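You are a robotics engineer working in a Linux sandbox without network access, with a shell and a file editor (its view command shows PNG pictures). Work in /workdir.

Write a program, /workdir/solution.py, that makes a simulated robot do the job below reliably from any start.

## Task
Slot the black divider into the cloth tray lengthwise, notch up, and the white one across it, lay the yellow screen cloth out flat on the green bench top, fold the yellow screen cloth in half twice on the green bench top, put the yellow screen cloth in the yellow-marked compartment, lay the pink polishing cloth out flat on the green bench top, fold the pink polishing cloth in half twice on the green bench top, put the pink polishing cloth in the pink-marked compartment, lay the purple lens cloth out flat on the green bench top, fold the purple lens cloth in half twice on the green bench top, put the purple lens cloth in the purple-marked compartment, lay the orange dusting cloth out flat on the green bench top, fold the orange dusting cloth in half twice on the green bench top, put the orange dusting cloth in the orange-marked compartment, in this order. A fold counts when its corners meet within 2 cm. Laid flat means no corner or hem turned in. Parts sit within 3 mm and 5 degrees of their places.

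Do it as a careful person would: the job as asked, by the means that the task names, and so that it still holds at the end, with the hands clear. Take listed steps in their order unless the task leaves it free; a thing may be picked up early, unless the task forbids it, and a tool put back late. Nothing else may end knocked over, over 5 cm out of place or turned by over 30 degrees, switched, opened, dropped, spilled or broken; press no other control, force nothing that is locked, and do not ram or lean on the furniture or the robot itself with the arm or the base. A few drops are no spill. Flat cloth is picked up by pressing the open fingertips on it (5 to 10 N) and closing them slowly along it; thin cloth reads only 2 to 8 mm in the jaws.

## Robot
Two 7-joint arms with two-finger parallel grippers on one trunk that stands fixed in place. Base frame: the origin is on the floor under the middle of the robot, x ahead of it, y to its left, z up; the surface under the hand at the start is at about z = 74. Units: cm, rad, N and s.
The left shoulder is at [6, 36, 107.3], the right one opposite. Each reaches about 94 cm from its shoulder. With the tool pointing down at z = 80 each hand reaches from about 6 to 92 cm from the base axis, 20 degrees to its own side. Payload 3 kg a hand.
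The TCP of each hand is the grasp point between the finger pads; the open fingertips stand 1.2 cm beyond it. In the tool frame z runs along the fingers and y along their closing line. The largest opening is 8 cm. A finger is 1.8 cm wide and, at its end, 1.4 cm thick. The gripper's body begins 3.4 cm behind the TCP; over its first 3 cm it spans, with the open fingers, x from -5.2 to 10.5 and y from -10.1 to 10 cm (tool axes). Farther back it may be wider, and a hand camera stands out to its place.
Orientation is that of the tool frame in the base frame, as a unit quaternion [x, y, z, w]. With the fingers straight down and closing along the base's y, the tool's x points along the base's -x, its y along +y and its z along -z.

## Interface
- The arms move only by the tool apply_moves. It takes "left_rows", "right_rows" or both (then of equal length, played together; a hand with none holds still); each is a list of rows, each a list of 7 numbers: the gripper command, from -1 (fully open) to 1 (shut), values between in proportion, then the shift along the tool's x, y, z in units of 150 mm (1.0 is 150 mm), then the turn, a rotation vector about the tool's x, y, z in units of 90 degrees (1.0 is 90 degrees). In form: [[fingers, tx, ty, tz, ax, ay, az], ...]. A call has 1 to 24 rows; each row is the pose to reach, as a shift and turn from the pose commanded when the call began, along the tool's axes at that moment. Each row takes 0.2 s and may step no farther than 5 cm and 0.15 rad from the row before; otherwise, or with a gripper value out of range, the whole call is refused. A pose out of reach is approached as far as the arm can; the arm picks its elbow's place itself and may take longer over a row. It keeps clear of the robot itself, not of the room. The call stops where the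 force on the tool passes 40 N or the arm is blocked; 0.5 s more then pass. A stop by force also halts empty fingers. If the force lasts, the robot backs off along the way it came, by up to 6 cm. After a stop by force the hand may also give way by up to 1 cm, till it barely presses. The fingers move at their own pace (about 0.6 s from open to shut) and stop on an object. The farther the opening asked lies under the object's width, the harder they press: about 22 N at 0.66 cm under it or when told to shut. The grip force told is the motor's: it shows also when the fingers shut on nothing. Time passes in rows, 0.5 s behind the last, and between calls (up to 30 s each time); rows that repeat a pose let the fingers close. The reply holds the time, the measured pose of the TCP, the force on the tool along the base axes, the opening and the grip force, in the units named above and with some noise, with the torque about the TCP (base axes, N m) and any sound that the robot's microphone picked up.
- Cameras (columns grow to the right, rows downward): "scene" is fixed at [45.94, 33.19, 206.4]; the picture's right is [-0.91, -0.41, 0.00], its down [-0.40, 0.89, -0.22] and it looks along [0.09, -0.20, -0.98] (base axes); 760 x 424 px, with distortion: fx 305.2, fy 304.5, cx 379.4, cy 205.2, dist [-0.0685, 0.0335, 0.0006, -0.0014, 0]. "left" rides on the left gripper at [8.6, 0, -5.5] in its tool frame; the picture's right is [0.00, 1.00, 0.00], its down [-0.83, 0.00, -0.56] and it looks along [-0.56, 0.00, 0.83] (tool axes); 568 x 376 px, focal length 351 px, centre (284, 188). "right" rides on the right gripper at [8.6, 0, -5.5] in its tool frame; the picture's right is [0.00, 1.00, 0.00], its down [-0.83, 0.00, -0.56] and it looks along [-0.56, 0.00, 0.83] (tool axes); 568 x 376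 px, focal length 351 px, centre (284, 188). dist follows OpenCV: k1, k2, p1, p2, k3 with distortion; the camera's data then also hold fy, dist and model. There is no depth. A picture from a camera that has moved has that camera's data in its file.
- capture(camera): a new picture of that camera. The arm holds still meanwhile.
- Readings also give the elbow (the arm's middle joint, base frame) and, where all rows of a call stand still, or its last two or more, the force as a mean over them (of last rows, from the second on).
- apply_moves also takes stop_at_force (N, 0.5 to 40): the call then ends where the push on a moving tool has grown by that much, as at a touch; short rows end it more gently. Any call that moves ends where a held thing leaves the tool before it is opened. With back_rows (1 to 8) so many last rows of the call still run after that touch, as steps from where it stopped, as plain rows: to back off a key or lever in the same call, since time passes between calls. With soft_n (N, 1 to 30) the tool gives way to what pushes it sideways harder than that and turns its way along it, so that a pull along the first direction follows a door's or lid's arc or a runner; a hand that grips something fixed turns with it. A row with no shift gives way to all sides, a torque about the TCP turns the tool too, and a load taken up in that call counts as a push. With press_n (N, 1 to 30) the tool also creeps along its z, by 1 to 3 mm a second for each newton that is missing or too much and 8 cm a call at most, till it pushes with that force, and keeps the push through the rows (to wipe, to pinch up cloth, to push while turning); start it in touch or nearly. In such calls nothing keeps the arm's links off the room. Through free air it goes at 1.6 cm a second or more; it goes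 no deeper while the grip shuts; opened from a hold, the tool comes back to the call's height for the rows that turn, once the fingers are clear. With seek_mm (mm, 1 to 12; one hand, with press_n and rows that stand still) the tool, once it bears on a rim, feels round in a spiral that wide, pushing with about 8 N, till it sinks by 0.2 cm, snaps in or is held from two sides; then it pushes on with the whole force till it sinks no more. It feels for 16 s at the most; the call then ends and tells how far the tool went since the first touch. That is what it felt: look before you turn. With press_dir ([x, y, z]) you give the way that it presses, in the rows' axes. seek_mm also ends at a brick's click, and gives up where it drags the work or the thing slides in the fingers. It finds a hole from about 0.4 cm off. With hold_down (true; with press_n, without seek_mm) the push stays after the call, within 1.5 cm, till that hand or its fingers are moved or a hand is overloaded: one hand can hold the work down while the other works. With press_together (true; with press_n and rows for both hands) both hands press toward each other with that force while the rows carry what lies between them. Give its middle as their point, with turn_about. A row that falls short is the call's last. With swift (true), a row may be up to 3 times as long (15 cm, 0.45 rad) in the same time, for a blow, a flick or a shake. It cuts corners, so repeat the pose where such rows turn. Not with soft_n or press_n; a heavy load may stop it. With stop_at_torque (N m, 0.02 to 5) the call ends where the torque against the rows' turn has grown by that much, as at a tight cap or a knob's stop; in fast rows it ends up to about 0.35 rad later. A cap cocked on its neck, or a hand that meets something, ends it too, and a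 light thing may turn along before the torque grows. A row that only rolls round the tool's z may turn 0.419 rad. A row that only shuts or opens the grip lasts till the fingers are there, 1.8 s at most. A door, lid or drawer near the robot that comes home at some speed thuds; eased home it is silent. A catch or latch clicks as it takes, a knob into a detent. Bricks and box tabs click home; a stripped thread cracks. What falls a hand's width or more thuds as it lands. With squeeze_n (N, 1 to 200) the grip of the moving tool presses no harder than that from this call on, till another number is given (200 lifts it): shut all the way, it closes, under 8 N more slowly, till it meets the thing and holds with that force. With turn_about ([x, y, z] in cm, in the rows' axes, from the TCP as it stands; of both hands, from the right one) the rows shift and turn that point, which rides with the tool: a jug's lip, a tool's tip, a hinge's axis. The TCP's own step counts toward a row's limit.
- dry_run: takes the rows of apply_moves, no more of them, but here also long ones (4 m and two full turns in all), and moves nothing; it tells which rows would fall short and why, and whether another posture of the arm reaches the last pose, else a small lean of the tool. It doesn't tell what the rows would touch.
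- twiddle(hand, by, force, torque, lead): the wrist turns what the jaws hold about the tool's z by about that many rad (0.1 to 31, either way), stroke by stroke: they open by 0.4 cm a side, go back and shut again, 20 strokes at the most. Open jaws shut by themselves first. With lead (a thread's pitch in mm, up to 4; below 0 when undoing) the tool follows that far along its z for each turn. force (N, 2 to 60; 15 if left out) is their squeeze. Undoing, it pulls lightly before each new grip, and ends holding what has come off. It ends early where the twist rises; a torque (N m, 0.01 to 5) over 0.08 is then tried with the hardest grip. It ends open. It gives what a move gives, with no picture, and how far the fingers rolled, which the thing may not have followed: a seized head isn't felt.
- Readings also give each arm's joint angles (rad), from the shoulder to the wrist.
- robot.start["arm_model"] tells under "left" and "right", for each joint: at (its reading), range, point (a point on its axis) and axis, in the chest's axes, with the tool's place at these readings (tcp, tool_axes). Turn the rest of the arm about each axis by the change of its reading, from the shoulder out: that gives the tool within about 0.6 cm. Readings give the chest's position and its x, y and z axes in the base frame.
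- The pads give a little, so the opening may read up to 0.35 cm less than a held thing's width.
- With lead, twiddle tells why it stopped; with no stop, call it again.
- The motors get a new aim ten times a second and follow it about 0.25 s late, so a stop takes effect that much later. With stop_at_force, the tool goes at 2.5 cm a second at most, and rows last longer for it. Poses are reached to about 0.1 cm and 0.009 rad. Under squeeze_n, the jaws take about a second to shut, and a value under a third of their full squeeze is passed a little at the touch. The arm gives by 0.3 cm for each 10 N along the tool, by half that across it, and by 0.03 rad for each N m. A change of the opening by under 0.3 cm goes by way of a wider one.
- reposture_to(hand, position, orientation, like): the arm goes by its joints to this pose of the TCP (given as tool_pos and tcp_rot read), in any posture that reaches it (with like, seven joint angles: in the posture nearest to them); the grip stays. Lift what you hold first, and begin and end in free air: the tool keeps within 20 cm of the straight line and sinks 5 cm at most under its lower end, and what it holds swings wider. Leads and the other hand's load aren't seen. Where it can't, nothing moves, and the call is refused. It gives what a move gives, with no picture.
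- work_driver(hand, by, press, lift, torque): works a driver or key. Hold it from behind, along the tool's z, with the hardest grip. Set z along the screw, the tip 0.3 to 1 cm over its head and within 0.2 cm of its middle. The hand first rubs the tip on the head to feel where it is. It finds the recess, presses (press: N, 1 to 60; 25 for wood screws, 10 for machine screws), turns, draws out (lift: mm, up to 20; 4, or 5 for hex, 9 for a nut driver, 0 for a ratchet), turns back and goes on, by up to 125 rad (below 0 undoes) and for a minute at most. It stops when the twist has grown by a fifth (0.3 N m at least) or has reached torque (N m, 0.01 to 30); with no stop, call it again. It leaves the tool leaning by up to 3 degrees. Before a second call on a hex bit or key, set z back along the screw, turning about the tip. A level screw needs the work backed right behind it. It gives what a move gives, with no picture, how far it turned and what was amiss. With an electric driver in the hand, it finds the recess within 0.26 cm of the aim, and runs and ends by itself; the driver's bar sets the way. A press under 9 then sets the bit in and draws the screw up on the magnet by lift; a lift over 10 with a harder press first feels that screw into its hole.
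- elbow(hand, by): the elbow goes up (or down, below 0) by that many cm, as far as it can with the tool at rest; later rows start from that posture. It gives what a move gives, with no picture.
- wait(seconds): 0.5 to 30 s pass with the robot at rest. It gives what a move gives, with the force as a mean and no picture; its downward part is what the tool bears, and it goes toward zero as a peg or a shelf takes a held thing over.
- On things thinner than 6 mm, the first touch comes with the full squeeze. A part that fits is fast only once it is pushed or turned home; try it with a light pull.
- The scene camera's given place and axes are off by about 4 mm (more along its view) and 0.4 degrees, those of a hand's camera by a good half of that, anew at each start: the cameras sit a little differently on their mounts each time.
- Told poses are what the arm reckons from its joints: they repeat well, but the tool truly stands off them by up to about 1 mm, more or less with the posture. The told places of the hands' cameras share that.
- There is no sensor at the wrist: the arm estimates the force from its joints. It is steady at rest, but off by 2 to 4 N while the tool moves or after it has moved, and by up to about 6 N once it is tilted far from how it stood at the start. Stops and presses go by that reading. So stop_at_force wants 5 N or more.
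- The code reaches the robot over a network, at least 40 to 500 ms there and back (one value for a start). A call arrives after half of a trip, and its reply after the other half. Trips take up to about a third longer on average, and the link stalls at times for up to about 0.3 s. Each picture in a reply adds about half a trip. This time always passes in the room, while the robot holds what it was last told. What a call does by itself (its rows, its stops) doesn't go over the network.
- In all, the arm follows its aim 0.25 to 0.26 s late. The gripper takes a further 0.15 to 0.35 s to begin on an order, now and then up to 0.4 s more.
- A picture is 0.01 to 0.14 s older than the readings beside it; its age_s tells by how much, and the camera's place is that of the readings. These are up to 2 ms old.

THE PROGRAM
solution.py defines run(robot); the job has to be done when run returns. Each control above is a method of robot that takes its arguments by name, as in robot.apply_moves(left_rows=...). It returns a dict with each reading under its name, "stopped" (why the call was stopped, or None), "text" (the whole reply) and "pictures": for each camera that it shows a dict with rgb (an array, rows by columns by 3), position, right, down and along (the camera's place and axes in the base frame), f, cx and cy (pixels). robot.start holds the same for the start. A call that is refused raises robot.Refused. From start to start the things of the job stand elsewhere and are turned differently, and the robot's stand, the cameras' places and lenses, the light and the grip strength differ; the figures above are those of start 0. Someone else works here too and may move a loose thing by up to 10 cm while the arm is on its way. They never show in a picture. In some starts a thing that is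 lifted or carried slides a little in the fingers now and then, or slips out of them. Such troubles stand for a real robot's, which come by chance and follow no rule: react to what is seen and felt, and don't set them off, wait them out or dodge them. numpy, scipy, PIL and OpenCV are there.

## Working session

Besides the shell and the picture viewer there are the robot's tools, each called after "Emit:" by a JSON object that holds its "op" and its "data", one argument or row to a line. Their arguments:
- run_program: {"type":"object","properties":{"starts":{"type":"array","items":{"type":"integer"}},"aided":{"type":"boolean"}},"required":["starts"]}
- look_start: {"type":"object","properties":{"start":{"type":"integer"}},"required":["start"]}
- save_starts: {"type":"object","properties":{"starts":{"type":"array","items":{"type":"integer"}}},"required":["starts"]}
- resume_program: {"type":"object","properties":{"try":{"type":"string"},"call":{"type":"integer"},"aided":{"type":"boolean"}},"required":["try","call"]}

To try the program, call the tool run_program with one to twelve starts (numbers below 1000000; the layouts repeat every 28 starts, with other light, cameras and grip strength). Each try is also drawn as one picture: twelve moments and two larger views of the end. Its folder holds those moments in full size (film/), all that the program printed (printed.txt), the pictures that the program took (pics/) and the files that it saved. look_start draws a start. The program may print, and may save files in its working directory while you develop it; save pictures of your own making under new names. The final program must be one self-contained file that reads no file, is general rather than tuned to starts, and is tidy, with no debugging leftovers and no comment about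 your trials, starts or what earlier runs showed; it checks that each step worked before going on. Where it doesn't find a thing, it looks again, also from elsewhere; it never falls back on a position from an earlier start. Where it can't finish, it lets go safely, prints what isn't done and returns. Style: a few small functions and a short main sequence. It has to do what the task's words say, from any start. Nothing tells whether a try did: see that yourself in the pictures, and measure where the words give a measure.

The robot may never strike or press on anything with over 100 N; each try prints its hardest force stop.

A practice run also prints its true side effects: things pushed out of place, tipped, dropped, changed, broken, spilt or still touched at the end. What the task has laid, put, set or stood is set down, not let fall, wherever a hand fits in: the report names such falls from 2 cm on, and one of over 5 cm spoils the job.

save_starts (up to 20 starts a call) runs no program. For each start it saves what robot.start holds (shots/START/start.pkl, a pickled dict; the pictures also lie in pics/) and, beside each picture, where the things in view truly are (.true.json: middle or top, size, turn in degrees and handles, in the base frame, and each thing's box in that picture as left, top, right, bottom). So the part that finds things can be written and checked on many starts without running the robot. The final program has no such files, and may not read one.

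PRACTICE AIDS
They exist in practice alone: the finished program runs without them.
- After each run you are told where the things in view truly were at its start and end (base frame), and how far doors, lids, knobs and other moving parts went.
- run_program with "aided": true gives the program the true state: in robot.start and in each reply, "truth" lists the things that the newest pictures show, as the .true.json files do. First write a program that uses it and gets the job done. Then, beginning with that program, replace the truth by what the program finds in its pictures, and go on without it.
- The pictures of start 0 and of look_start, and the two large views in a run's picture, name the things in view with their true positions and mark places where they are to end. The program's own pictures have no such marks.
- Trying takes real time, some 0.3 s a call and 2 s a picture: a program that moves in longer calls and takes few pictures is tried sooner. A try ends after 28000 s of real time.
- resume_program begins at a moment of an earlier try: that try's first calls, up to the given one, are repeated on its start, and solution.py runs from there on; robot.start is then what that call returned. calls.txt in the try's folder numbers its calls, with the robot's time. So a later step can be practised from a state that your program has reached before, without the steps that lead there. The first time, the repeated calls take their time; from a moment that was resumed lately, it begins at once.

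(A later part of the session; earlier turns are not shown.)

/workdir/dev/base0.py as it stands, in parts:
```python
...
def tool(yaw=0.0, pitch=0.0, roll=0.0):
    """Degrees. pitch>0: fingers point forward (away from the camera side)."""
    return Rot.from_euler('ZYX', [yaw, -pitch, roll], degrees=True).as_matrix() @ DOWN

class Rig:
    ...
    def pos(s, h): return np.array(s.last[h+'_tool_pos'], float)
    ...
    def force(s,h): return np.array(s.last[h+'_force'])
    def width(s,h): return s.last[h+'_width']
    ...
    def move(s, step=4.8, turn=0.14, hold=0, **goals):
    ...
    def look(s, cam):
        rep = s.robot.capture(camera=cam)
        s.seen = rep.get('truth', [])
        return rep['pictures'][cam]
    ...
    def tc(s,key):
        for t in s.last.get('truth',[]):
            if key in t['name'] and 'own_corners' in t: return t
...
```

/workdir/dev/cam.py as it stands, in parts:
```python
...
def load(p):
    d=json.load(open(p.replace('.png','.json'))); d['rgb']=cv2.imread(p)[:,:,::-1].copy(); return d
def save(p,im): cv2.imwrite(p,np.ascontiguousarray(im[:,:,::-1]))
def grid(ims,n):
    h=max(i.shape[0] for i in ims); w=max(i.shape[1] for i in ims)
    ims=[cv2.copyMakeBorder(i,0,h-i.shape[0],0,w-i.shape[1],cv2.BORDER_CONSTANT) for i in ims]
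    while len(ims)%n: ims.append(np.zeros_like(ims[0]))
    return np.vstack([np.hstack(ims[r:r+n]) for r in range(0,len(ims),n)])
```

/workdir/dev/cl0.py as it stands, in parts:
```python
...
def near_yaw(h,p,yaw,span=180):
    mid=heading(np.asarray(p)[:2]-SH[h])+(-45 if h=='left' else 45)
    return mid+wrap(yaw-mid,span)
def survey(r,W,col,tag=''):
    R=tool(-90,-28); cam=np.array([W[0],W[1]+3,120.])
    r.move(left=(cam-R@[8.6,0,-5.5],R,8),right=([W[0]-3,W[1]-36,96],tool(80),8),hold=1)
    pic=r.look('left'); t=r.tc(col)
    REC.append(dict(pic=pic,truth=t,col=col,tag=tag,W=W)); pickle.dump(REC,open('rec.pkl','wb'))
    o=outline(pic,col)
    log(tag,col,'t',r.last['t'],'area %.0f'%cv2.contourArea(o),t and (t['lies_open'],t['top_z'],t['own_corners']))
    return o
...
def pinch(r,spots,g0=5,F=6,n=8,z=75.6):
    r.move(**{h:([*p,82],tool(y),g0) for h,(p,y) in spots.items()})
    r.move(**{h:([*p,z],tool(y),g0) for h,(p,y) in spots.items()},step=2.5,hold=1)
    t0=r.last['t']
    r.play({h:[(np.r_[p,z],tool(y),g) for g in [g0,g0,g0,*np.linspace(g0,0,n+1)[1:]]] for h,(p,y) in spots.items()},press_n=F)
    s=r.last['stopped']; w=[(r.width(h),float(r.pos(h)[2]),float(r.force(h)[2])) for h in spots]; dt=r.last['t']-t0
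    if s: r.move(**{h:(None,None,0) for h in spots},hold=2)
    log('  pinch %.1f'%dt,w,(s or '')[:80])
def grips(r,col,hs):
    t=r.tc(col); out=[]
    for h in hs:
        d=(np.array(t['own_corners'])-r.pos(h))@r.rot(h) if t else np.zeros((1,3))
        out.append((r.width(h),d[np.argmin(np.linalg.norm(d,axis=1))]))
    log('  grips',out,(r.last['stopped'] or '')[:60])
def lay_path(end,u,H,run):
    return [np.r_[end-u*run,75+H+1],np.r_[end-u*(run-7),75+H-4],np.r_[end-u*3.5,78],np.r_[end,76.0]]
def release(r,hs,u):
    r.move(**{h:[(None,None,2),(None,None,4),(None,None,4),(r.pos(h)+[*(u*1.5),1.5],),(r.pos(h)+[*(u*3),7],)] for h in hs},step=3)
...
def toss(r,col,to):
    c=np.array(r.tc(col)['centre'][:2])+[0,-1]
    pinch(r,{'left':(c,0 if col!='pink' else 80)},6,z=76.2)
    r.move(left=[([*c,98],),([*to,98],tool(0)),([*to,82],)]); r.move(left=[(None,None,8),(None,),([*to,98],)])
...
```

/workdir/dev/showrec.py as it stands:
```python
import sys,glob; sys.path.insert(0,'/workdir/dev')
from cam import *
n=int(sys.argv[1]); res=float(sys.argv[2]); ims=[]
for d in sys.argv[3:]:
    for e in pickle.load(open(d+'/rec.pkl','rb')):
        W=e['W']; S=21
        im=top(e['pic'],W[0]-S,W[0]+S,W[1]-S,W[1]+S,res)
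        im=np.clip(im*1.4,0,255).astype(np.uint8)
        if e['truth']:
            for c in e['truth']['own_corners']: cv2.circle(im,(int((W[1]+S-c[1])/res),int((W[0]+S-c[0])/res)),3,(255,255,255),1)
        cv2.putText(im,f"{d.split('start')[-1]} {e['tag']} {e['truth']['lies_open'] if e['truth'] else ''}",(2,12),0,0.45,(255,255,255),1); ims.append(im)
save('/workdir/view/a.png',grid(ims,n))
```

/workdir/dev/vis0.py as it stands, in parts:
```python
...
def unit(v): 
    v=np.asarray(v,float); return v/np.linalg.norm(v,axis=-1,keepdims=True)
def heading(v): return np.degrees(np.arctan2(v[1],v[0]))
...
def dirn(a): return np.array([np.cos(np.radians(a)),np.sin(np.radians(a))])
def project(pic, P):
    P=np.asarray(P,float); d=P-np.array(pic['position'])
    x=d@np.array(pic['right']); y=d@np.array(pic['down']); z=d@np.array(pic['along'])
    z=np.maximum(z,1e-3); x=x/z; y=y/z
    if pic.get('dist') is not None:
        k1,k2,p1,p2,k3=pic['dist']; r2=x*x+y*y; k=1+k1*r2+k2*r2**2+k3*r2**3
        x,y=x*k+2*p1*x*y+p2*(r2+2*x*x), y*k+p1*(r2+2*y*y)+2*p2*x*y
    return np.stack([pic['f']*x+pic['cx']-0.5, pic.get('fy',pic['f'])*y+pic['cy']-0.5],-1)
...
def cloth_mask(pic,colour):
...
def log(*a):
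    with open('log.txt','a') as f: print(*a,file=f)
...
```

Emit:
{"op": "run_program", "data": {
  "starts": [0,12,17,1],
  "aided": true
}}

```text
start 0: the program crashed; ended at 181 s after 56 calls; force stops 0; side effects: none; picture: runs/008_start0/film.png
truly, at the start (base frame, cm): black divider middle [67.7, -9.7, 76.5], turned -82.0 degrees; white divider middle [72.9, -8.9, 76.5], turned -82.0 degrees; yellow screen cloth middle [35.2, 27.4, 75.7], its own corners [[38.9, 26.5, 74.1], [34.3, 35.1, 74.1], [31.3, 21.8, 74.6], [36.6, 16.1, 74.2]], 22% lying open; green bench top top [63.0, 2.5, 74.0], turned 90.0 degrees; yellow-marked compartment top [36.3, -22.8, 74.4], turned -90.0 degrees; pink polishing cloth middle [37.8, 51.6, 75.8], its own corners [[39.9, 44.9, 74.1], [32.3, 53.0, 74.1], [33.4, 63.5, 74.1], [42.4, 48.2, 74.2]], 38% lying open; pink-marked compartment top [53.7, -22.8, 74.4], turned -90.0 degrees; purple lens cloth middle [61.0, 49.8, 75.4], its own corners [[62.9, 53.8, 74.1], [56.7, 59.9, 74.1], [47.9, 46.8, 76.1], [59.7, 43.5, 74.1]], 40% lying open; purple-marked compartment top [36.3, -39.2, 74.4], turned -90.0 degrees; orange dusting cloth middle [63.4, 23.1, 75.5], its own corners [[59.5, 16.4, 74.1], [54.2, 22.7, 74.1], [57.7, 34.4, 74.2], [76.5, 25.1, 74.1]], 42% lying open; orange-marked compartment top [53.7, -39.2, 74.4], turned -90.0 degrees; cloth tray middle [45.0, -31.0, 76.0], turned -90.0 degrees; divider stand middle [70.3, -9.3, 75.0], turned -82.0 degrees
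truly, at the end (base frame, cm): black divider middle [67.7, -9.7, 76.5], turned -82.0 degrees; white divider middle [72.9, -8.9, 76.5], turned -82.0 degrees; yellow screen cloth middle [45.5, 9.5, 75.0], its own corners [[49.8, 1.5, 75.0], [41.1, 19.0, 74.1], [45.7, 15.9, 74.1], [47.7, -3.7, 75.4]], 41% lying open; green bench top top [63.0, 2.5, 74.0], turned 90.0 degrees; yellow-marked compartment top [36.3, -22.8, 74.4], turned -90.0 degrees; pink polishing cloth middle [37.8, 51.6, 75.8], its own corners [[39.9, 44.9, 74.1], [32.3, 53.0, 74.1], [33.4, 63.5, 74.1], [42.4, 48.2, 74.2]], 38% lying open; pink-marked compartment top [53.7, -22.8, 74.4], turned -90.0 degrees; purple lens cloth middle [61.0, 49.8, 75.4], its own corners [[62.9, 53.8, 74.1], [56.7, 59.9, 74.1], [47.9, 46.8, 76.1], [59.7, 43.5, 74.1]], 40% lying open; orange dusting cloth middle [78.2, 32.9, 76.9], its own corners [[73.8, 27.6, 74.1], [72.9, 37.4, 74.1], [76.6, 36.9, 74.1], [85.5, 31.0, 74.1]], 22% lying open; orange-marked compartment top [53.7, -39.2, 74.4], turned -90.0 degrees; cloth tray middle [45.0, -31.0, 76.0], turned -90.0 degrees; divider stand middle [70.3, -9.3, 75.0], turned -82.0 degrees
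Traceback (most recent call last):
  File "solution.py", line 212, in run
    flatten(r,W,col,L)
    ~~~~~~~^^^^^^^^^^^
  File "solution.py", line 197, in flatten
    l,tip,e,n,ang=max(cand,key=lambda x:x[0]-0.15*abs(x[4]-90))
                  ~~~^^^^^^^^^^^^^^^^^^^^^^^^^^^^^^^^^^^^^^^^^^
ValueError: max() iterable argument is empty

start 12: the program crashed; ended at 69 s after 20 calls; force stops 0; side effects: none; picture: runs/008_start12/film.png
truly, at the start (base frame, cm): black divider middle [68.8, -0.5, 76.5], turned -89.0 degrees; white divider middle [74.0, -0.4, 76.5], turned -89.0 degrees; yellow screen cloth middle [35.2, 27.4, 75.7], its own corners [[38.9, 26.5, 74.1], [34.3, 35.1, 74.1], [31.3, 21.8, 74.6], [36.6, 16.1, 74.2]], 22% lying open; green bench top top [63.0, 2.5, 74.0], turned 90.0 degrees; yellow-marked compartment top [36.3, -22.8, 74.4], turned -90.0 degrees; pink polishing cloth middle [37.9, 51.6, 75.8], its own corners [[39.9, 44.9, 74.1], [32.4, 53.0, 74.1], [33.5, 63.5, 74.1], [42.5, 48.2, 74.2]], 38% lying open; pink-marked compartment top [53.7, -22.8, 74.4], turned -90.0 degrees; purple lens cloth middle [63.2, 50.3, 75.3], its own corners [[65.6, 53.7, 74.1], [60.1, 61.3, 74.1], [49.9, 46.6, 74.1], [62.9, 42.6, 74.1]], 43% lying open; orange dusting cloth middle [66.4, 24.8, 75.4], its own corners [[63.5, 17.2, 74.4], [58.8, 23.2, 74.1], [59.0, 36.1, 74.6], [78.7, 28.7, 74.2]], 43% lying open; orange-marked compartment top [53.7, -39.2, 74.4], turned -90.0 degrees; cloth tray middle [45.0, -31.0, 76.0], turned -90.0 degrees; divider stand middle [71.4, -0.4, 75.0], turned -89.0 degrees
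truly, at the end (base frame, cm): black divider middle [68.8, -0.5, 76.5], turned -89.0 degrees; white divider middle [74.0, -0.4, 76.5], turned -89.0 degrees; yellow screen cloth middle [54.7, -18.4, 77.7], its own corners [[50.3, -25.2, 74.5], [53.5, -15.1, 75.3], [49.5, -19.7, 76.3], [59.8, -20.1, 74.5]], 16% lying open; green bench top top [63.0, 2.5, 74.0], turned 90.0 degrees; yellow-marked compartment top [36.3, -22.8, 74.4], turned -90.0 degrees; pink polishing cloth middle [37.7, 50.1, 75.5], its own corners [[40.1, 44.9, 74.1], [31.7, 52.4, 74.1], [34.1, 61.5, 74.1], [42.4, 48.8, 74.1]], 33% lying open; pink-marked compartment top [53.7, -22.8, 74.4], turned -90.0 degrees; purple lens cloth middle [63.2, 50.3, 75.3], its own corners [[65.6, 53.7, 74.1], [60.1, 61.3, 74.1], [49.9, 46.6, 74.1], [62.9, 42.6, 74.1]], 43% lying open; purple-marked compartment top [36.3, -39.2, 74.4], turned -90.0 degrees; orange dusting cloth middle [80.6, 32.6, 76.6], its own corners [[80.5, 26.2, 74.4], [77.2, 32.8, 74.1], [75.6, 32.3, 74.1], [84.3, 36.2, 74.2]], 28% lying open; orange-marked compartment top [53.7, -39.2, 74.4], turned -90.0 degrees; cloth tray middle [45.0, -31.0, 76.0], turned -90.0 degrees
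Traceback (most recent call last):
  File "solution.py", line 212, in run
    flatten(r,W,col,L)
    ~~~~~~~^^^^^^^^^^^
  File "solution.py", line 197, in flatten
    l,tip,e,n,ang=max(cand,key=lambda x:x[0]-0.15*abs(x[4]-90))
                  ~~~^^^^^^^^^^^^^^^^^^^^^^^^^^^^^^^^^^^^^^^^^^
ValueError: max() iterable argument is empty

start 17: the program crashed; ended at 84 s after 28 calls; force stops 0; side effects: none; picture: runs/008_start17/film.png
truly, at the start (base frame, cm): black divider middle [68.6, -7.6, 76.5], turned -95.0 degrees; white divider middle [73.8, -8.0, 76.5], turned -95.0 degrees; yellow screen cloth middle [35.2, 27.4, 75.7], its own corners [[38.9, 26.5, 74.1], [34.3, 35.1, 74.1], [31.3, 21.8, 74.6], [36.6, 16.1, 74.2]], 22% lying open; green bench top top [63.0, 2.5, 74.0], turned 90.0 degrees; yellow-marked compartment top [36.3, -22.8, 74.4], turned -90.0 degrees; pink polishing cloth middle [37.9, 51.6, 75.8], its own corners [[39.9, 44.9, 74.1], [32.4, 53.0, 74.1], [33.5, 63.5, 74.1], [42.5, 48.2, 74.2]], 38% lying open; pink-marked compartment top [53.7, -22.8, 74.4], turned -90.0 degrees; purple lens cloth middle [60.6, 54.2, 75.7], its own corners [[62.8, 56.2, 74.1], [56.8, 64.9, 75.6], [55.6, 56.0, 76.1], [62.6, 47.1, 74.1]], 36% lying open; purple-marked compartment top [36.3, -39.2, 74.4], turned -90.0 degrees; orange dusting cloth middle [63.7, 23.3, 75.4], its own corners [[61.2, 16.1, 74.3], [57.1, 21.6, 74.1], [53.0, 31.2, 74.2], [75.2, 29.0, 74.1]], 42% lying open; orange-marked compartment top [53.7, -39.2, 74.4], turned -90.0 degrees; cloth tray middle [45.0, -31.0, 76.0], turned -90.0 degrees; divider stand middle [71.2, -7.8, 75.0], turned -95.0 degrees
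truly, at the end (base frame, cm): black divider middle [68.6, -7.6, 76.5], turned -95.0 degrees; white divider middle [73.8, -8.0, 76.5], turned -95.0 degrees; yellow screen cloth middle [54.6, -19.7, 77.3], its own corners [[48.0, -20.1, 74.5], [52.8, -15.6, 76.2], [51.8, -23.3, 74.5], [59.3, -19.7, 74.5]], 16% lying open; green bench top top [63.0, 2.5, 74.0], turned 90.0 degrees; yellow-marked compartment top [36.3, -22.8, 74.4], turned -90.0 degrees; pink polishing cloth middle [37.9, 51.6, 75.8], its own corners [[39.9, 44.9, 74.1], [32.4, 53.0, 74.1], [33.5, 63.5, 74.1], [42.5, 48.2, 74.2]], 38% lying open; pink-marked compartment top [53.7, -22.8, 74.4], turned -90.0 degrees; purple lens cloth middle [48.7, 12.5, 75.1], its own corners [[42.4, 10.4, 74.1], [40.7, 14.4, 74.4], [48.7, 2.6, 74.7], [48.0, 3.4, 74.1]], 38% lying open; purple-marked compartment top [36.3, -39.2, 74.4], turned -90.0 degrees; orange dusting cloth middle [81.6, 33.8, 76.3], its own corners [[83.1, 30.1, 75.0], [77.6, 28.4, 74.1], [70.1, 30.7, 74.3], [81.2, 40.5, 74.1]], 29% lying open; orange-marked compartment top [53.7, -39.2, 74.4], turned -90.0 degrees; cloth tray middle [45.0, -31.0, 76.0], turned -90.0 degrees; divider stand middle [71.2, -7.8, 75.0], turned -95.0 degrees
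Traceback (most recent call last):
  File "solution.py", line 212, in run
    flatten(r,W,col,L)
    ~~~~~~~^^^^^^^^^^^
  File "solution.py", line 197, in flatten
    l,tip,e,n,ang=max(cand,key=lambda x:x[0]-0.15*abs(x[4]-90))
                  ~~~^^^^^^^^^^^^^^^^^^^^^^^^^^^^^^^^^^^^^^^^^^
ValueError: max() iterable argument is empty

start 1: the program crashed; ended at 175 s after 56 calls; force stops 0; side effects: none; picture: runs/008_start1/film.png
truly, at the start (base frame, cm): black divider middle [68.5, -10.6, 76.5], turned -100.0 degrees; white divider middle [73.6, -11.5, 76.5], turned -100.0 degrees; yellow screen cloth middle [35.2, 27.4, 75.7], its own corners [[38.9, 26.5, 74.1], [34.3, 35.1, 74.1], [31.3, 21.8, 74.6], [36.6, 16.1, 74.2]], 22% lying open; green bench top top [63.0, 2.5, 74.0], turned 90.0 degrees; yellow-marked compartment top [36.3, -22.8, 74.4], turned -90.0 degrees; pink polishing cloth middle [37.9, 51.6, 75.8], its own corners [[39.9, 44.9, 74.1], [32.4, 53.0, 74.1], [33.5, 63.5, 74.1], [42.5, 48.2, 74.2]], 38% lying open; pink-marked compartment top [53.7, -22.8, 74.4], turned -90.0 degrees; purple lens cloth middle [60.5, 53.3, 75.7], its own corners [[62.2, 56.0, 74.1], [56.0, 61.4, 74.3], [48.4, 55.0, 74.1], [61.7, 44.2, 74.1]], 38% lying open; purple-marked compartment top [36.3, -39.2, 74.4], turned -90.0 degrees; orange dusting cloth middle [62.9, 28.4, 75.9], its own corners [[59.0, 22.2, 74.1], [55.3, 27.8, 74.1], [54.7, 37.2, 74.4], [73.9, 32.8, 74.1]], 37% lying open; orange-marked compartment top [53.7, -39.2, 74.4], turned -90.0 degrees; cloth tray middle [45.0, -31.0, 76.0], turned -90.0 degrees; divider stand middle [71.0, -11.1, 75.0], turned -100.0 degrees
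truly, at the end (base frame, cm): black divider middle [68.5, -10.6, 76.5], turned -100.0 degrees; white divider middle [73.6, -11.5, 76.5], turned -100.0 degrees; yellow screen cloth middle [54.8, -19.5, 77.2], its own corners [[49.3, -23.7, 74.5], [52.9, -14.9, 75.4], [52.6, -24.3, 74.5], [58.1, -19.6, 75.3]], 16% lying open; green bench top top [63.0, 2.5, 74.0], turned 90.0 degrees; yellow-marked compartment top [36.3, -22.8, 74.4], turned -90.0 degrees; pink polishing cloth middle [37.9, 51.6, 75.8], its own corners [[39.9, 44.9, 74.1], [32.4, 53.0, 74.1], [33.5, 63.5, 74.1], [42.5, 48.2, 74.2]], 38% lying open; pink-marked compartment top [53.7, -22.8, 74.4], turned -90.0 degrees; purple lens cloth middle [60.5, 53.3, 75.7], its own corners [[62.2, 56.0, 74.1], [56.0, 61.4, 74.3], [48.4, 55.0, 74.1], [61.7, 44.2, 74.1]], 38% lying open; purple-marked compartment top [36.3, -39.2, 74.4], turned -90.0 degrees; orange dusting cloth middle [42.7, 12.5, 75.2], its own corners [[38.3, 7.0, 76.0], [42.7, 13.5, 75.0], [39.8, 19.7, 74.1], [42.4, 3.0, 74.6]], 35% lying open; orange-marked compartment top [53.7, -39.2, 74.4], turned -90.0 degrees; cloth tray middle [45.0, -31.0, 76.0], turned -90.0 degrees; divider stand middle [71.0, -11.1, 75.0], turned -100.0 degrees
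Traceback (most recent call last):
  File "solution.py", line 212, in run
    flatten(r,W,col,L)
    ~~~~~~~^^^^^^^^^^^
  File "solution.py", line 197, in flatten
    l,tip,e,n,ang=max(cand,key=lambda x:x[0]-0.15*abs(x[4]-90))
                  ~~~^^^^^^^^^^^^^^^^^^^^^^^^^^^^^^^^^^^^^^^^^^
ValueError: max() iterable argument is empty
```

```bash
cd /workdir; ds=$(ls -d runs/* | tail -4); for d in $ds; do echo $d; cat $d/log.txt; done;  python3 dev/showrec.py 6 0.16 $ds
```

```text
runs/008_start0
  pinch 8.6 [(0.6, 75.46, 4.5)] 
  pinch 5.4 [(0.58, 75.58, 8.4)] 
  grips [(0.34, array([ 2.94, -1.53,  0.44]))] 
it0 yellow t 49.7 area 224 (0.36, 77.0, [[49.5, -4.3, 74.1], [42.5, -0.4, 74.3], [46.8, 21.8, 74.3], [40.7, 7.7, 74.1]])
  run 6.5 [46.6 21.8] [ 0.09 -1.  ] 75
  pinch 9.3 [(0.26, 75.41, 6.2)] 
  grips [(0.23, array([4.46, 0.6 , 0.35]))] 
it1 yellow t 78.5 area 249 (0.41, 78.0, [[47.5, -8.1, 74.1], [47.8, 3.1, 74.3], [39.9, 19.1, 74.3], [40.8, 0.7, 74.1]])
  run 13.5 [40.6   0.96] [0.21 0.98] 117
  pinch 4.1 [(0.0, 75.49, 5.2)] 
  grips [(0.0, array([ 3.74, -0.55, 32.19]))] 
it2 yellow t 102.0 area 252 (0.42, 77.0, [[47.7, -8.1, 74.1], [45.9, 3.7, 74.4], [39.5, 18.1, 74.1], [40.8, 0.7, 74.1]])
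  run 10.2 [47.19 -7.63] [-0.58  0.82] 98
  pinch 4.6 [(0.2, 75.4, 5.0)] 
  grips [(0.2, array([-7.91, -2.77,  3.78]))] 
it3 yellow t 127.1 area 246 (0.4, 79.8, [[34.6, 18.1, 74.1], [46.2, 7.7, 76.6], [47.6, -0.9, 74.5], [44.1, -2.6, 74.1]])
  run 21.3 [34.36 18.38] [ 0.32 -0.95] 95
  pinch 1.4 [(4.98, 75.69, -1.1), (4.99, 75.62, 0.9)] stopped in row 3 (right hand): the arm was blocked (forearm on the other arm); t
  grips [(0.0, array([-20.27,  -2.38,   2.82])), (0.26, array([1.77, 2.29, 3.  ]))] 
it4 yellow t 155.8 area 253 (0.41, 78.1, [[43.2, -4.8, 74.1], [55.8, 5.7, 74.1], [55.5, -8.9, 74.1], [35.9, -5.2, 74.1]])
  run 14.8 [55.2  -8.45] [0.18 0.98] 91
  pinch 4.0 [(0.32, 75.58, 8.4)] 
  grips [(0.3, array([2.38, 0.7 , 3.02]))] 
it5 yellow t 179.9 area 252 (0.41, 76.9, [[49.8, 1.5, 75.0], [41.1, 19.0, 74.1], [45.7, 15.9, 74.1], [47.7, -3.7, 75.4]])
runs/008_start1
  pinch 8.8 [(0.38, 76.14, 5.6)] 
  pinch 9.6 [(0.67, 75.7, 6.7)] 
  grips [(0.55, array([ 3.7 , -2.92,  1.35]))] 
it0 orange t 54.4 area 192 (0.31, 79.2, [[46.2, 24.6, 74.8], [52.7, 22.3, 74.1], [45.3, 5.6, 74.1], [38.5, 10.6, 74.1]])
  run 9.1 [45.41  5.85] [0.1  0.99] 90
  pinch 8.4 [(0.7, 75.63, 5.2)] 
  grips [(0.29, array([-0.94, -3.  ,  0.35]))] 
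it1 orange t 80.2 area 216 (0.34, 78.8, [[36.6, 7.3, 74.1], [42.4, 8.3, 74.1], [49.3, 23.1, 76.8], [47.8, 4.4, 74.2]])
  run 9.4 [48.08  4.65] [-0.22  0.98] 104
  pinch 3.4 [(0.0, 75.55, 5.3)] 
  grips [(0.0, array([-3.95, 14.88, 35.94]))] 
it2 orange t 100.1 area 219 (0.36, 77.3, [[36.6, 7.4, 74.1], [43.4, 9.0, 74.1], [49.5, 24.7, 74.9], [48.1, 4.8, 74.2]])
  run 11.0 [48.51  4.69] [-0.99 -0.11] 96
  pinch 4.0 [(1.16, 75.56, 6.5)] 
  grips [(0.29, array([-3.59,  5.89,  3.39]))] 
it3 orange t 124.5 area 207 (0.33, 78.6, [[44.7, 15.7, 74.1], [48.1, 6.7, 76.3], [43.6, 1.5, 74.1], [34.9, 10.8, 74.2]])
  run 9.1 [35.4  11.17] [0.38 0.92] 104
  pinch 4.4 [(0.23, 75.53, 5.2)] 
  grips [(0.2, array([-4.46, -3.57,  3.6 ]))] 
it4 orange t 146.6 area 227 (0.36, 77.3, [[47.6, 10.8, 74.1], [46.5, 1.0, 74.8], [43.2, 6.6, 74.1], [40.3, 21.4, 74.2]])
  run 14.3 [46.89  1.31] [-0.86  0.52] 92
  pinch 7.8 [(0.64, 75.72, 6.2)] 
  grips [(0.23, array([-2.46, -2.62,  4.42]))] 
it5 orange t 174.5 area 223 (0.35, 78.9, [[38.3, 7.0, 76.0], [42.7, 13.5, 75.0], [39.8, 19.7, 74.1], [42.4, 3.0, 74.6]])
runs/008_start12
  pinch 9.9 [(0.54, 75.44, 6.3)] 
  pinch 4.0 [(0.41, 76.15, 7.1)] 
  pinch 3.9 [(0.0, 75.67, 6.6)] 
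  grips [(0.0, array([ -4.11, -54.23,  33.42]))] 
it0 pink t 68.6 area 12 (0.33, 78.5, [[40.1, 44.9, 74.1], [31.7, 52.4, 74.1], [34.1, 61.5, 74.1], [42.4, 48.8, 74.1]])
runs/008_start17
  pinch 3.2 [(0.5, 75.78, 7.1)] 
  pinch 4.8 [(0.4, 76.14, 6.8)] 
  pinch 4.1 [(0.47, 75.91, 9.4)] 
  grips [(0.25, array([5.25, 1.88, 4.74]))] 
it0 purple t 62.3 area 225 (0.36, 78.2, [[44.5, 4.0, 75.1], [47.3, 4.2, 74.6], [49.5, 15.4, 75.0], [41.7, 14.1, 74.1]])
  run 9.2 [49.15 14.93] [ 0.43 -0.9 ] 109
  pinch 3.4 [(0.22, 75.44, 8.5)] 
  grips [(0.22, array([-2.79,  0.01,  8.95]))] 
it1 purple t 83.8 area 241 (0.38, 77.6, [[42.4, 10.4, 74.1], [40.7, 14.4, 74.4], [48.7, 2.6, 74.7], [48.0, 3.4, 74.1]])
```

View /workdir/view/a.png

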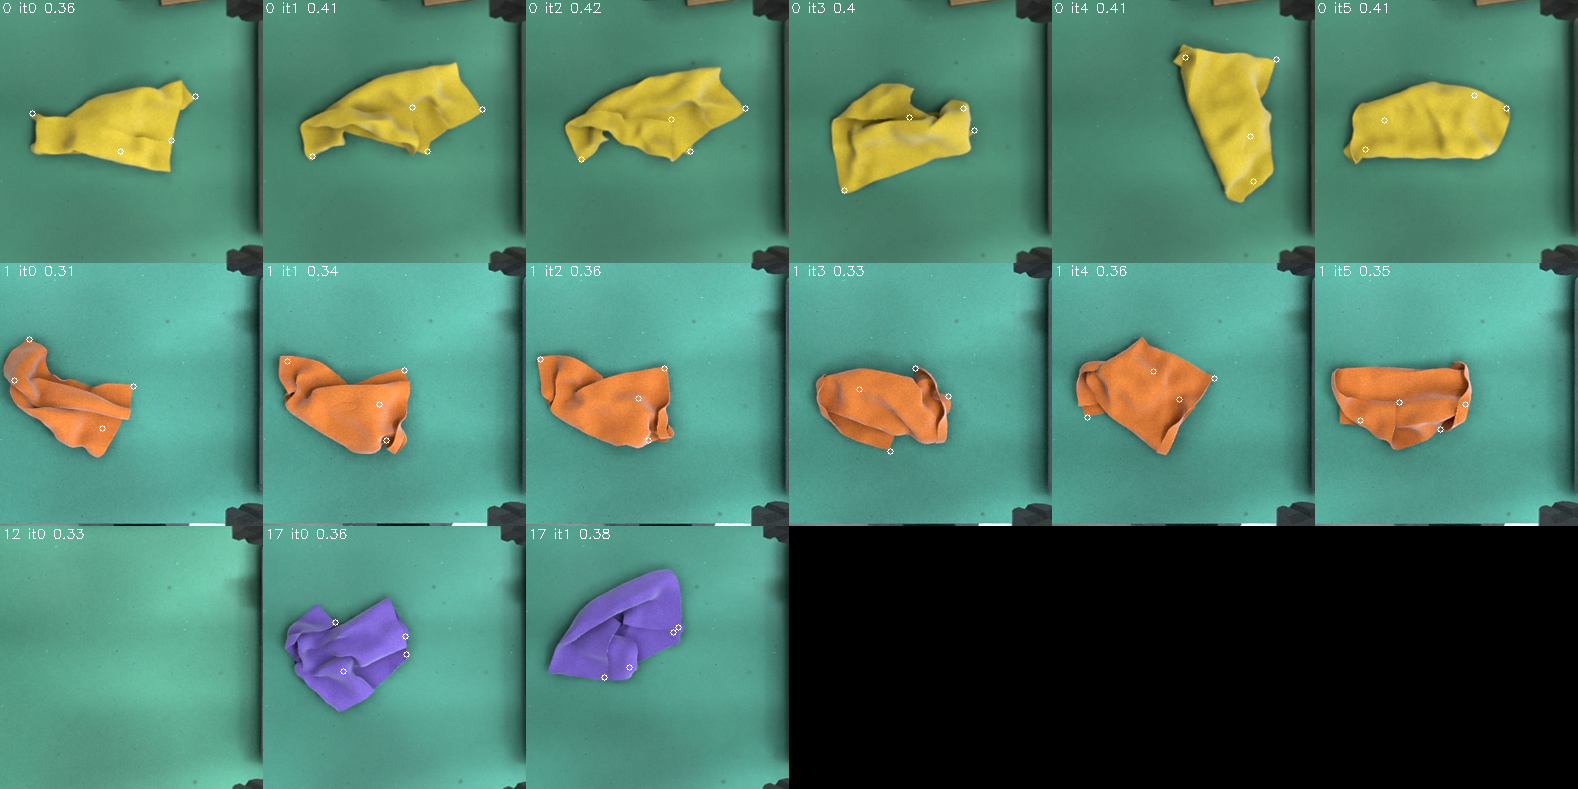

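```bash
cd /workdir
cat > dev/cl1.py <<'E'
OTHER={'left':'right','right':'left'}; SIDE={'left':1,'right':-1}
CAM=np.array([8.6,0,-5.5])
def inward(h,pitch,off=0): return tool(-SIDE[h]*(90+off),pitch)
def lowest(pics,col,axis,top):
    g=np.mgrid[-10:10:0.3,-10:10:0.3,-38:-10:0.3].reshape(3,-1).T+[*axis,top]
    for pic in pics:
        m=cloth_mask(pic,col); n,lab,st,_=cv2.connectedComponentsWithStats(m)
        if n<2: return None
        m=cv2.dilate((lab==1+np.argmax(st[1:,4])).astype(np.uint8),np.ones((9,9),np.uint8))
        uv=np.round(project(pic,g)).astype(int); ok=(uv>=0).all(1)&(uv<m.shape[::-1]).all(1)
        g,uv=g[ok],uv[ok]; g=g[m[uv[:,1],uv[:,0]]>0]
    if len(g)<20: return None
    tip=g[np.argmin(g[:,2])]; tip=g[(np.linalg.norm(g-tip,axis=1)<1.2)&(g[:,2]<tip[2]+0.7)].mean(0)
    near=g[(np.abs(np.linalg.norm(g-tip,axis=1)-1.8)<0.3)]
    return tip,near.mean(0)
def jq(r,h): return np.array(r.last[h+'_joint angles'])
def take_lowest(r,holder,col,axis):
    h=OTHER[holder]; pics=[]; top=r.pos(holder)[2]; cs=[]
    for off,z in ((-50,94),(-20,91),(10,94)):
        R=inward(h,62,off); cam=np.r_[axis-22*dirn(-SIDE[h]*(90+off)),z]
        r.move(**{h:(cam-R@CAM,R,8)})
        if r.last['stopped'] or np.linalg.norm(r.pos(h)-cam+R@CAM)>0.5: log('  view',r.last['stopped'],r.pos(h)-cam+R@CAM,jq(r,h))
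        pics.append(r.look(h)); c=np.array(r.tc(col)['own_corners']); cs.append(c[np.argmin(c[:,2])])
    tip,p=lowest(pics,col,axis,top)
    HANG.append(dict(pics=pics,truth=r.tc(col),col=col,axis=axis,top=top,tip=tip)); pickle.dump(HANG,open('hang.pkl','wb'))
    log(' hang t',r.last['t'],'tip err',tip-cs[-1],'swing',np.ptp(cs,axis=0),'drop',np.sort(top-c[:,2]),'p-tip',p-tip)
    R=inward(h,85,-5)
    r.move(**{h:[(p-5*R[:,2]-[0,0,3],R),(p-[0,0,2.5],),(p,)]},step=3,hold=1)
    e=r.pos(h)-p
    r.move(**{h:[(None,None,g) for g in (5,2,0)]},hold=1)
    log('  reach',e,jq(r,h)); grips(r,col,[h])
    return np.linalg.norm(r.pos(h)-r.pos(holder))
HANG=[]
def level(r,holder,d,mid,pitch=45):
    h=OTHER[holder]; g={h:[],holder:[]}; m0=(r.pos(h)+r.pos(holder))/2
    for k in (1,2,3):
        a=np.radians(30*k); v=np.array([0,SIDE[holder]*np.sin(a),np.cos(a)])*d/2; m=m0+(mid-m0)*k/3
        g[holder].append((m+v,inward(holder,pitch))); g[h].append((m-v,inward(h,85+(pitch-85)*k/3)))
    r.move(**g,step=4)
def diagonal(r,col,axis):
    holder='left'
    for k in range(5):
        h=OTHER[holder]
        d=take_lowest(r,holder,col,axis)
        if r.width(h)<0.08: 
            r.move(**{h:[(None,None,8),(r.pos(h)-[0,-SIDE[h]*8,3],)]}); continue
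        log('  d',d)
        if k and d>28:
            level(r,holder,d-1,np.r_[axis,106]); return d
        level(r,holder,d-3,np.r_[axis,112])
        r.move(**{h:([axis[0],axis[1]+SIDE[h]*4,122],),holder:([axis[0],axis[1]+SIDE[holder]*7,122-d*0.5],inward(holder,55))},step=4)
        r.move(**{holder:[(None,None,6),(None,),(None,),(r.pos(holder)+[0,SIDE[holder]*10,0],None,8)],h:[(None,),(None,),(None,),([*axis,126],)]},step=3)
def lay_triangle(r,W,d):
    y=-135; e=np.r_[dirn(y),0]*d/2; u=dirn(y+90)
    path=lay_path(W,u,17,21)
    path=[path[0]+[0,0,3]]+path
    r.move(left=(path[0]-e,tool(y,15)),right=(path[0]+e,tool(y+180,15)),step=3,hold=3)
    r.move(left=[(q-e,) for q in path],right=[(q+e,) for q in path],step=2.5)
    log('  laid',r.last['stopped'],r.force('left'),r.force('right'))
    r.move(**{h:[(None,None,2),(None,None,4),(None,None,4),(r.pos(h)-SIDE[h]*unit(e)*3+[0,0,1],),(r.pos(h)-SIDE[h]*unit(e)*4+[0,0,7],)] for h in SIDE},step=3)
    return u
E
cat > dev/e4.py <<'E'
def run(robot):
    r = Rig(robot)
    v={50.36:0,52.29:1,67.05:2,64.28:3}[robot.start['left_tool_pos'][0]]
    col=['yellow','pink','purple','orange'][v]
    W=np.array([47.,11]); L=24; axis=np.array([48.,0])
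    T={c:r.tc(c) for c in ['yellow','pink','purple','orange']}
    r.move(right=([35,-45,100],tool(45,0)))
    if v<3: toss(r,'orange',[80,33])
    if v>0: toss(r,'yellow',[56,-26])
    c=np.array(T[col]['centre'][:2])+[0,-2]
    pinch(r,{'left':(c,-90)},8,z=76.2)
    r.move(left=[([*c,100],),([*axis,122],inward('left',45))],step=4)
    d=diagonal(r,col,axis)
    u=lay_triangle(r,W,d)
    for it in range(3):
        o=survey(r,W,col,'tri')
        if r.tc(col)['lies_open']>0.7: break
        tip=o[np.argmin(o@u)]; s=(W-tip)@u
        p=tip+u*[3.5,4,4.5,3.5][v]; y=near_yaw('left',W,heading(u)+[90,90,0,0][v])
        pinch(r,{'left':(p,y)},4,F=5)
        r.look('left')
        r.move(left=[([*(p+u*a),z],) for a,z in ((1.5,79),(8,85),(14,86),(21,83),(27,78),(30,76.2))],step=2.5)
        grips(r,col,['left'])
        release(r,['left'],u); u=-u
    else: survey(r,W,col,'end')
E
cat > dev/showhang.py <<'E'
import sys,glob; sys.path.insert(0,'/workdir/dev')
from cam import *
ims=[]
for d in sys.argv[2:]:
    for e in pickle.load(open(d+'/hang.pkl','rb')):
        for p in e['pics']:
            im=p['rgb'].copy()
            if e['truth']:
                for u,v in project(p,e['truth']['own_corners']): cv2.circle(im,(int(u),int(v)),6,(255,255,255),2)
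            if e['tip'] is not None: u,v=project(p,e['tip']); cv2.circle(im,(int(u),int(v)),4,(255,0,0),-1)
            ims.append(cv2.resize(im[::-1,::-1][:,110:-110],None,fx=.4,fy=.4,interpolation=cv2.INTER_AREA))
save('/workdir/view/b.png',grid(ims,int(sys.argv[1])))
E
cat dev/base0.py dev/vis0.py dev/cl0.py dev/cl1.py dev/e4.py > solution.py
```

```text
(no output)
```

Emit:
{"op": "run_program", "data": {
  "starts": [0,12,17,1],
  "aided": true
}}

```text
start 0: the program crashed; ended at 47 s after 16 calls; force stops 0; side effects: cl yellow is still touched; picture: runs/009_start0/film.png
truly, at the start (base frame, cm): black divider middle [67.7, -9.7, 76.5], turned -82.0 degrees; white divider middle [72.9, -8.9, 76.5], turned -82.0 degrees; yellow screen cloth middle [35.2, 27.4, 75.7], its own corners [[38.9, 26.5, 74.1], [34.3, 35.1, 74.1], [31.3, 21.8, 74.6], [36.6, 16.1, 74.2]], 22% lying open; green bench top top [63.0, 2.5, 74.0], turned 90.0 degrees; yellow-marked compartment top [36.3, -22.8, 74.4], turned -90.0 degrees; pink polishing cloth middle [37.8, 51.6, 75.8], its own corners [[39.9, 44.9, 74.1], [32.3, 53.0, 74.1], [33.4, 63.5, 74.1], [42.4, 48.2, 74.2]], 38% lying open; pink-marked compartment top [53.7, -22.8, 74.4], turned -90.0 degrees; purple lens cloth middle [61.0, 49.8, 75.4], its own corners [[62.9, 53.8, 74.1], [56.7, 59.9, 74.1], [47.9, 46.8, 76.1], [59.7, 43.5, 74.1]], 40% lying open; purple-marked compartment top [36.3, -39.2, 74.4], turned -90.0 degrees; orange dusting cloth middle [63.4, 23.1, 75.5], its own corners [[59.5, 16.4, 74.1], [54.2, 22.7, 74.1], [57.7, 34.4, 74.2], [76.5, 25.1, 74.1]], 42% lying open; orange-marked compartment top [53.7, -39.2, 74.4], turned -90.0 degrees; cloth tray middle [45.0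, -31.0, 76.0], turned -90.0 degrees; divider stand middle [70.3, -9.3, 75.0], turned -82.0 degrees
truly, at the end (base frame, cm): black divider middle [67.7, -9.7, 76.5], turned -82.0 degrees; white divider middle [72.9, -8.9, 76.5], turned -82.0 degrees; yellow screen cloth middle [48.1, 0.7, 117.2], its own corners [[48.3, -4.9, 105.9], [50.5, 7.6, 107.2], [46.3, -3.7, 122.1], [50.9, -4.7, 117.5]], 11% lying open; green bench top top [63.0, 2.5, 74.0], turned 90.0 degrees; pink polishing cloth middle [37.8, 51.6, 75.8], its own corners [[39.9, 44.9, 74.1], [32.3, 53.0, 74.1], [33.4, 63.5, 74.1], [42.4, 48.2, 74.2]], 38% lying open; purple lens cloth middle [61.0, 49.8, 75.4], its own corners [[62.9, 53.8, 74.1], [56.7, 59.9, 74.1], [47.9, 46.8, 76.1], [59.7, 43.5, 74.1]], 40% lying open; orange dusting cloth middle [80.2, 32.6, 76.5], its own corners [[77.2, 27.2, 74.1], [73.2, 37.7, 74.1], [79.2, 39.7, 74.4], [86.3, 33.7, 74.1]], 24% lying open; cloth tray middle [45.0, -31.0, 76.0], turned -90.0 degrees; divider stand middle [70.3, -9.3, 75.0], turned -82.0 degrees
Traceback (most recent call last):
  File "solution.py", line 274, in run
    d=diagonal(r,col,axis)
  File "solution.py", line 244, in diagonal
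    d=take_lowest(r,holder,col,axis)
  File "solution.py", line 224, in take_lowest
    tip,p=lowest(pics,col,axis,top)
    ^^^^^
TypeError: cannot unpack non-iterable NoneType object

start 12: the program crashed; ended at 72 s after 21 calls; force stops 0; side effects: cl pink is still touched; picture: runs/009_start12/film.png
truly, at the start (base frame, cm): black divider middle [68.8, -0.5, 76.5], turned -89.0 degrees; white divider middle [74.0, -0.4, 76.5], turned -89.0 degrees; yellow screen cloth middle [35.2, 27.4, 75.7], its own corners [[38.9, 26.5, 74.1], [34.3, 35.1, 74.1], [31.3, 21.8, 74.6], [36.6, 16.1, 74.2]], 22% lying open; green bench top top [63.0, 2.5, 74.0], turned 90.0 degrees; yellow-marked compartment top [36.3, -22.8, 74.4], turned -90.0 degrees; pink polishing cloth middle [37.9, 51.6, 75.8], its own corners [[39.9, 44.9, 74.1], [32.4, 53.0, 74.1], [33.5, 63.5, 74.1], [42.5, 48.2, 74.2]], 38% lying open; pink-marked compartment top [53.7, -22.8, 74.4], turned -90.0 degrees; purple lens cloth middle [63.2, 50.3, 75.3], its own corners [[65.6, 53.7, 74.1], [60.1, 61.3, 74.1], [49.9, 46.6, 74.1], [62.9, 42.6, 74.1]], 43% lying open; orange dusting cloth middle [66.4, 24.8, 75.4], its own corners [[63.5, 17.2, 74.4], [58.8, 23.2, 74.1], [59.0, 36.1, 74.6], [78.7, 28.7, 74.2]], 43% lying open; orange-marked compartment top [53.7, -39.2, 74.4], turned -90.0 degrees; cloth tray middle [45.0, -31.0, 76.0], turned -90.0 degrees; divider stand middle [71.4, -0.4, 75.0], turned -89.0 degrees
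truly, at the end (base frame, cm): black divider middle [68.8, -0.5, 76.5], turned -89.0 degrees; white divider middle [74.0, -0.4, 76.5], turned -89.0 degrees; yellow screen cloth middle [56.8, -24.5, 77.0], its own corners [[53.6, -29.5, 74.5], [58.4, -18.1, 74.5], [52.1, -25.0, 74.7], [64.3, -23.6, 75.8]], 20% lying open; green bench top top [63.0, 2.5, 74.0], turned 90.0 degrees; yellow-marked compartment top [36.3, -22.8, 74.4], turned -90.0 degrees; pink polishing cloth middle [47.8, -0.3, 118.5], its own corners [[48.6, -4.3, 122.9], [44.0, -1.0, 113.2], [46.9, 5.0, 108.4], [49.6, -6.6, 113.4]], 15% lying open; purple lens cloth middle [63.2, 50.3, 75.3], its own corners [[65.6, 53.7, 74.1], [60.1, 61.3, 74.1], [49.9, 46.6, 74.1], [62.9, 42.6, 74.1]], 43% lying open; orange dusting cloth middle [80.7, 32.5, 76.5], its own corners [[79.6, 28.2, 74.2], [74.6, 28.7, 74.1], [74.7, 33.7, 74.1], [88.1, 34.6, 74.4]], 25% lying open; orange-marked compartment top [53.7, -39.2, 74.4], turned -90.0 degrees; cloth tray middle [45.0, -31.0, 76.0], turned -90.0 degrees; divider stand middle [71.4, -0.4, 75.0], turned -89.0 degrees
Traceback (most recent call last):
  File "solution.py", line 274, in run
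    d=diagonal(r,col,axis)
  File "solution.py", line 244, in diagonal
    d=take_lowest(r,holder,col,axis)
  File "solution.py", line 224, in take_lowest
    tip,p=lowest(pics,col,axis,top)
    ^^^^^
TypeError: cannot unpack non-iterable NoneType object

start 17: the program crashed; ended at 68 s after 21 calls; force stops 0; side effects: cl purple is still touched; picture: runs/009_start17/film.png
truly, at the start (base frame, cm): black divider middle [68.6, -7.6, 76.5], turned -95.0 degrees; white divider middle [73.8, -8.0, 76.5], turned -95.0 degrees; yellow screen cloth middle [35.2, 27.4, 75.7], its own corners [[38.9, 26.5, 74.1], [34.3, 35.1, 74.1], [31.3, 21.8, 74.6], [36.6, 16.1, 74.2]], 22% lying open; green bench top top [63.0, 2.5, 74.0], turned 90.0 degrees; yellow-marked compartment top [36.3, -22.8, 74.4], turned -90.0 degrees; pink polishing cloth middle [37.9, 51.6, 75.8], its own corners [[39.9, 44.9, 74.1], [32.4, 53.0, 74.1], [33.5, 63.5, 74.1], [42.5, 48.2, 74.2]], 38% lying open; pink-marked compartment top [53.7, -22.8, 74.4], turned -90.0 degrees; purple lens cloth middle [60.6, 54.2, 75.7], its own corners [[62.8, 56.2, 74.1], [56.8, 64.9, 75.6], [55.6, 56.0, 76.1], [62.6, 47.1, 74.1]], 36% lying open; purple-marked compartment top [36.3, -39.2, 74.4], turned -90.0 degrees; orange dusting cloth middle [63.7, 23.3, 75.4], its own corners [[61.2, 16.1, 74.3], [57.1, 21.6, 74.1], [53.0, 31.2, 74.2], [75.2, 29.0, 74.1]], 42% lying open; orange-marked compartment top [53.7, -39.2, 74.4], turned -90.0 degrees; cloth tray middle [45.0, -31.0, 76.0], turned -90.0 degrees; divider stand middle [71.2, -7.8, 75.0], turned -95.0 degrees
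truly, at the end (base frame, cm): black divider middle [68.6, -7.6, 76.5], turned -95.0 degrees; white divider middle [73.8, -8.0, 76.5], turned -95.0 degrees; yellow screen cloth middle [56.8, -24.6, 77.1], its own corners [[49.5, -27.3, 74.5], [59.6, -17.3, 74.5], [53.2, -27.7, 76.6], [61.4, -26.0, 74.5]], 19% lying open; green bench top top [63.0, 2.5, 74.0], turned 90.0 degrees; pink polishing cloth middle [37.9, 51.6, 75.8], its own corners [[39.9, 44.9, 74.1], [32.4, 53.0, 74.1], [33.5, 63.5, 74.1], [42.5, 48.2, 74.2]], 38% lying open; pink-marked compartment top [53.7, -22.8, 74.4], turned -90.0 degrees; purple lens cloth middle [48.1, 0.5, 117.7], its own corners [[50.9, 3.0, 111.1], [43.8, 1.7, 105.9], [46.7, 0.8, 117.5], [53.4, -3.0, 116.4]], 16% lying open; orange dusting cloth middle [80.4, 32.9, 76.4], its own corners [[80.9, 29.7, 74.1], [76.1, 30.3, 74.1], [73.9, 40.3, 74.2], [81.6, 39.7, 74.1]], 24% lying open; cloth tray middle [45.0, -31.0, 76.0], turned -90.0 degrees; divider stand middle [71.2, -7.8, 75.0], turned -95.0 degrees
Traceback (most recent call last):
  File "solution.py", line 274, in run
    d=diagonal(r,col,axis)
  File "solution.py", line 244, in diagonal
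    d=take_lowest(r,holder,col,axis)
  File "solution.py", line 224, in take_lowest
    tip,p=lowest(pics,col,axis,top)
    ^^^^^
TypeError: cannot unpack non-iterable NoneType object

start 1: the program crashed; ended at 50 s after 16 calls; force stops 0; side effects: cl orange is still touched; picture: runs/009_start1/film.png
truly, at the start (base frame, cm): black divider middle [68.5, -10.6, 76.5], turned -100.0 degrees; white divider middle [73.6, -11.5, 76.5], turned -100.0 degrees; yellow screen cloth middle [35.2, 27.4, 75.7], its own corners [[38.9, 26.5, 74.1], [34.3, 35.1, 74.1], [31.3, 21.8, 74.6], [36.6, 16.1, 74.2]], 22% lying open; green bench top top [63.0, 2.5, 74.0], turned 90.0 degrees; yellow-marked compartment top [36.3, -22.8, 74.4], turned -90.0 degrees; pink polishing cloth middle [37.9, 51.6, 75.8], its own corners [[39.9, 44.9, 74.1], [32.4, 53.0, 74.1], [33.5, 63.5, 74.1], [42.5, 48.2, 74.2]], 38% lying open; pink-marked compartment top [53.7, -22.8, 74.4], turned -90.0 degrees; purple lens cloth middle [60.5, 53.3, 75.7], its own corners [[62.2, 56.0, 74.1], [56.0, 61.4, 74.3], [48.4, 55.0, 74.1], [61.7, 44.2, 74.1]], 38% lying open; purple-marked compartment top [36.3, -39.2, 74.4], turned -90.0 degrees; orange dusting cloth middle [62.9, 28.4, 75.9], its own corners [[59.0, 22.2, 74.1], [55.3, 27.8, 74.1], [54.7, 37.2, 74.4], [73.9, 32.8, 74.1]], 37% lying open; orange-marked compartment top [53.7, -39.2, 74.4], turned -90.0 degrees; cloth tray middle [45.0, -31.0, 76.0], turned -90.0 degrees; divider stand middle [71.0, -11.1, 75.0], turned -100.0 degrees
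truly, at the end (base frame, cm): black divider middle [68.5, -10.6, 76.5], turned -100.0 degrees; white divider middle [73.6, -11.5, 76.5], turned -100.0 degrees; yellow screen cloth middle [56.6, -24.7, 77.1], its own corners [[54.0, -30.0, 74.5], [58.1, -18.7, 74.5], [52.0, -26.9, 74.5], [64.7, -25.6, 76.1]], 20% lying open; green bench top top [63.0, 2.5, 74.0], turned 90.0 degrees; pink polishing cloth middle [37.9, 51.6, 75.8], its own corners [[39.9, 44.9, 74.1], [32.4, 53.0, 74.1], [33.5, 63.5, 74.1], [42.5, 48.2, 74.2]], 38% lying open; pink-marked compartment top [53.7, -22.8, 74.4], turned -90.0 degrees; purple lens cloth middle [60.5, 53.3, 75.7], its own corners [[62.2, 56.0, 74.1], [56.0, 61.4, 74.3], [48.4, 55.0, 74.1], [61.7, 44.2, 74.1]], 38% lying open; orange dusting cloth middle [47.8, 0.7, 119.1], its own corners [[44.8, -5.3, 124.1], [44.7, -3.1, 118.1], [43.8, 4.0, 108.6], [50.0, 0.6, 109.1]], 15% lying open; cloth tray middle [45.0, -31.0, 76.0], turned -90.0 degrees; divider stand middle [71.0, -11.1, 75.0], turned -100.0 degrees
Traceback (most recent call last):
  File "solution.py", line 274, in run
    d=diagonal(r,col,axis)
  File "solution.py", line 244, in diagonal
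    d=take_lowest(r,holder,col,axis)
  File "solution.py", line 224, in take_lowest
    tip,p=lowest(pics,col,axis,top)
    ^^^^^
TypeError: cannot unpack non-iterable NoneType object
```

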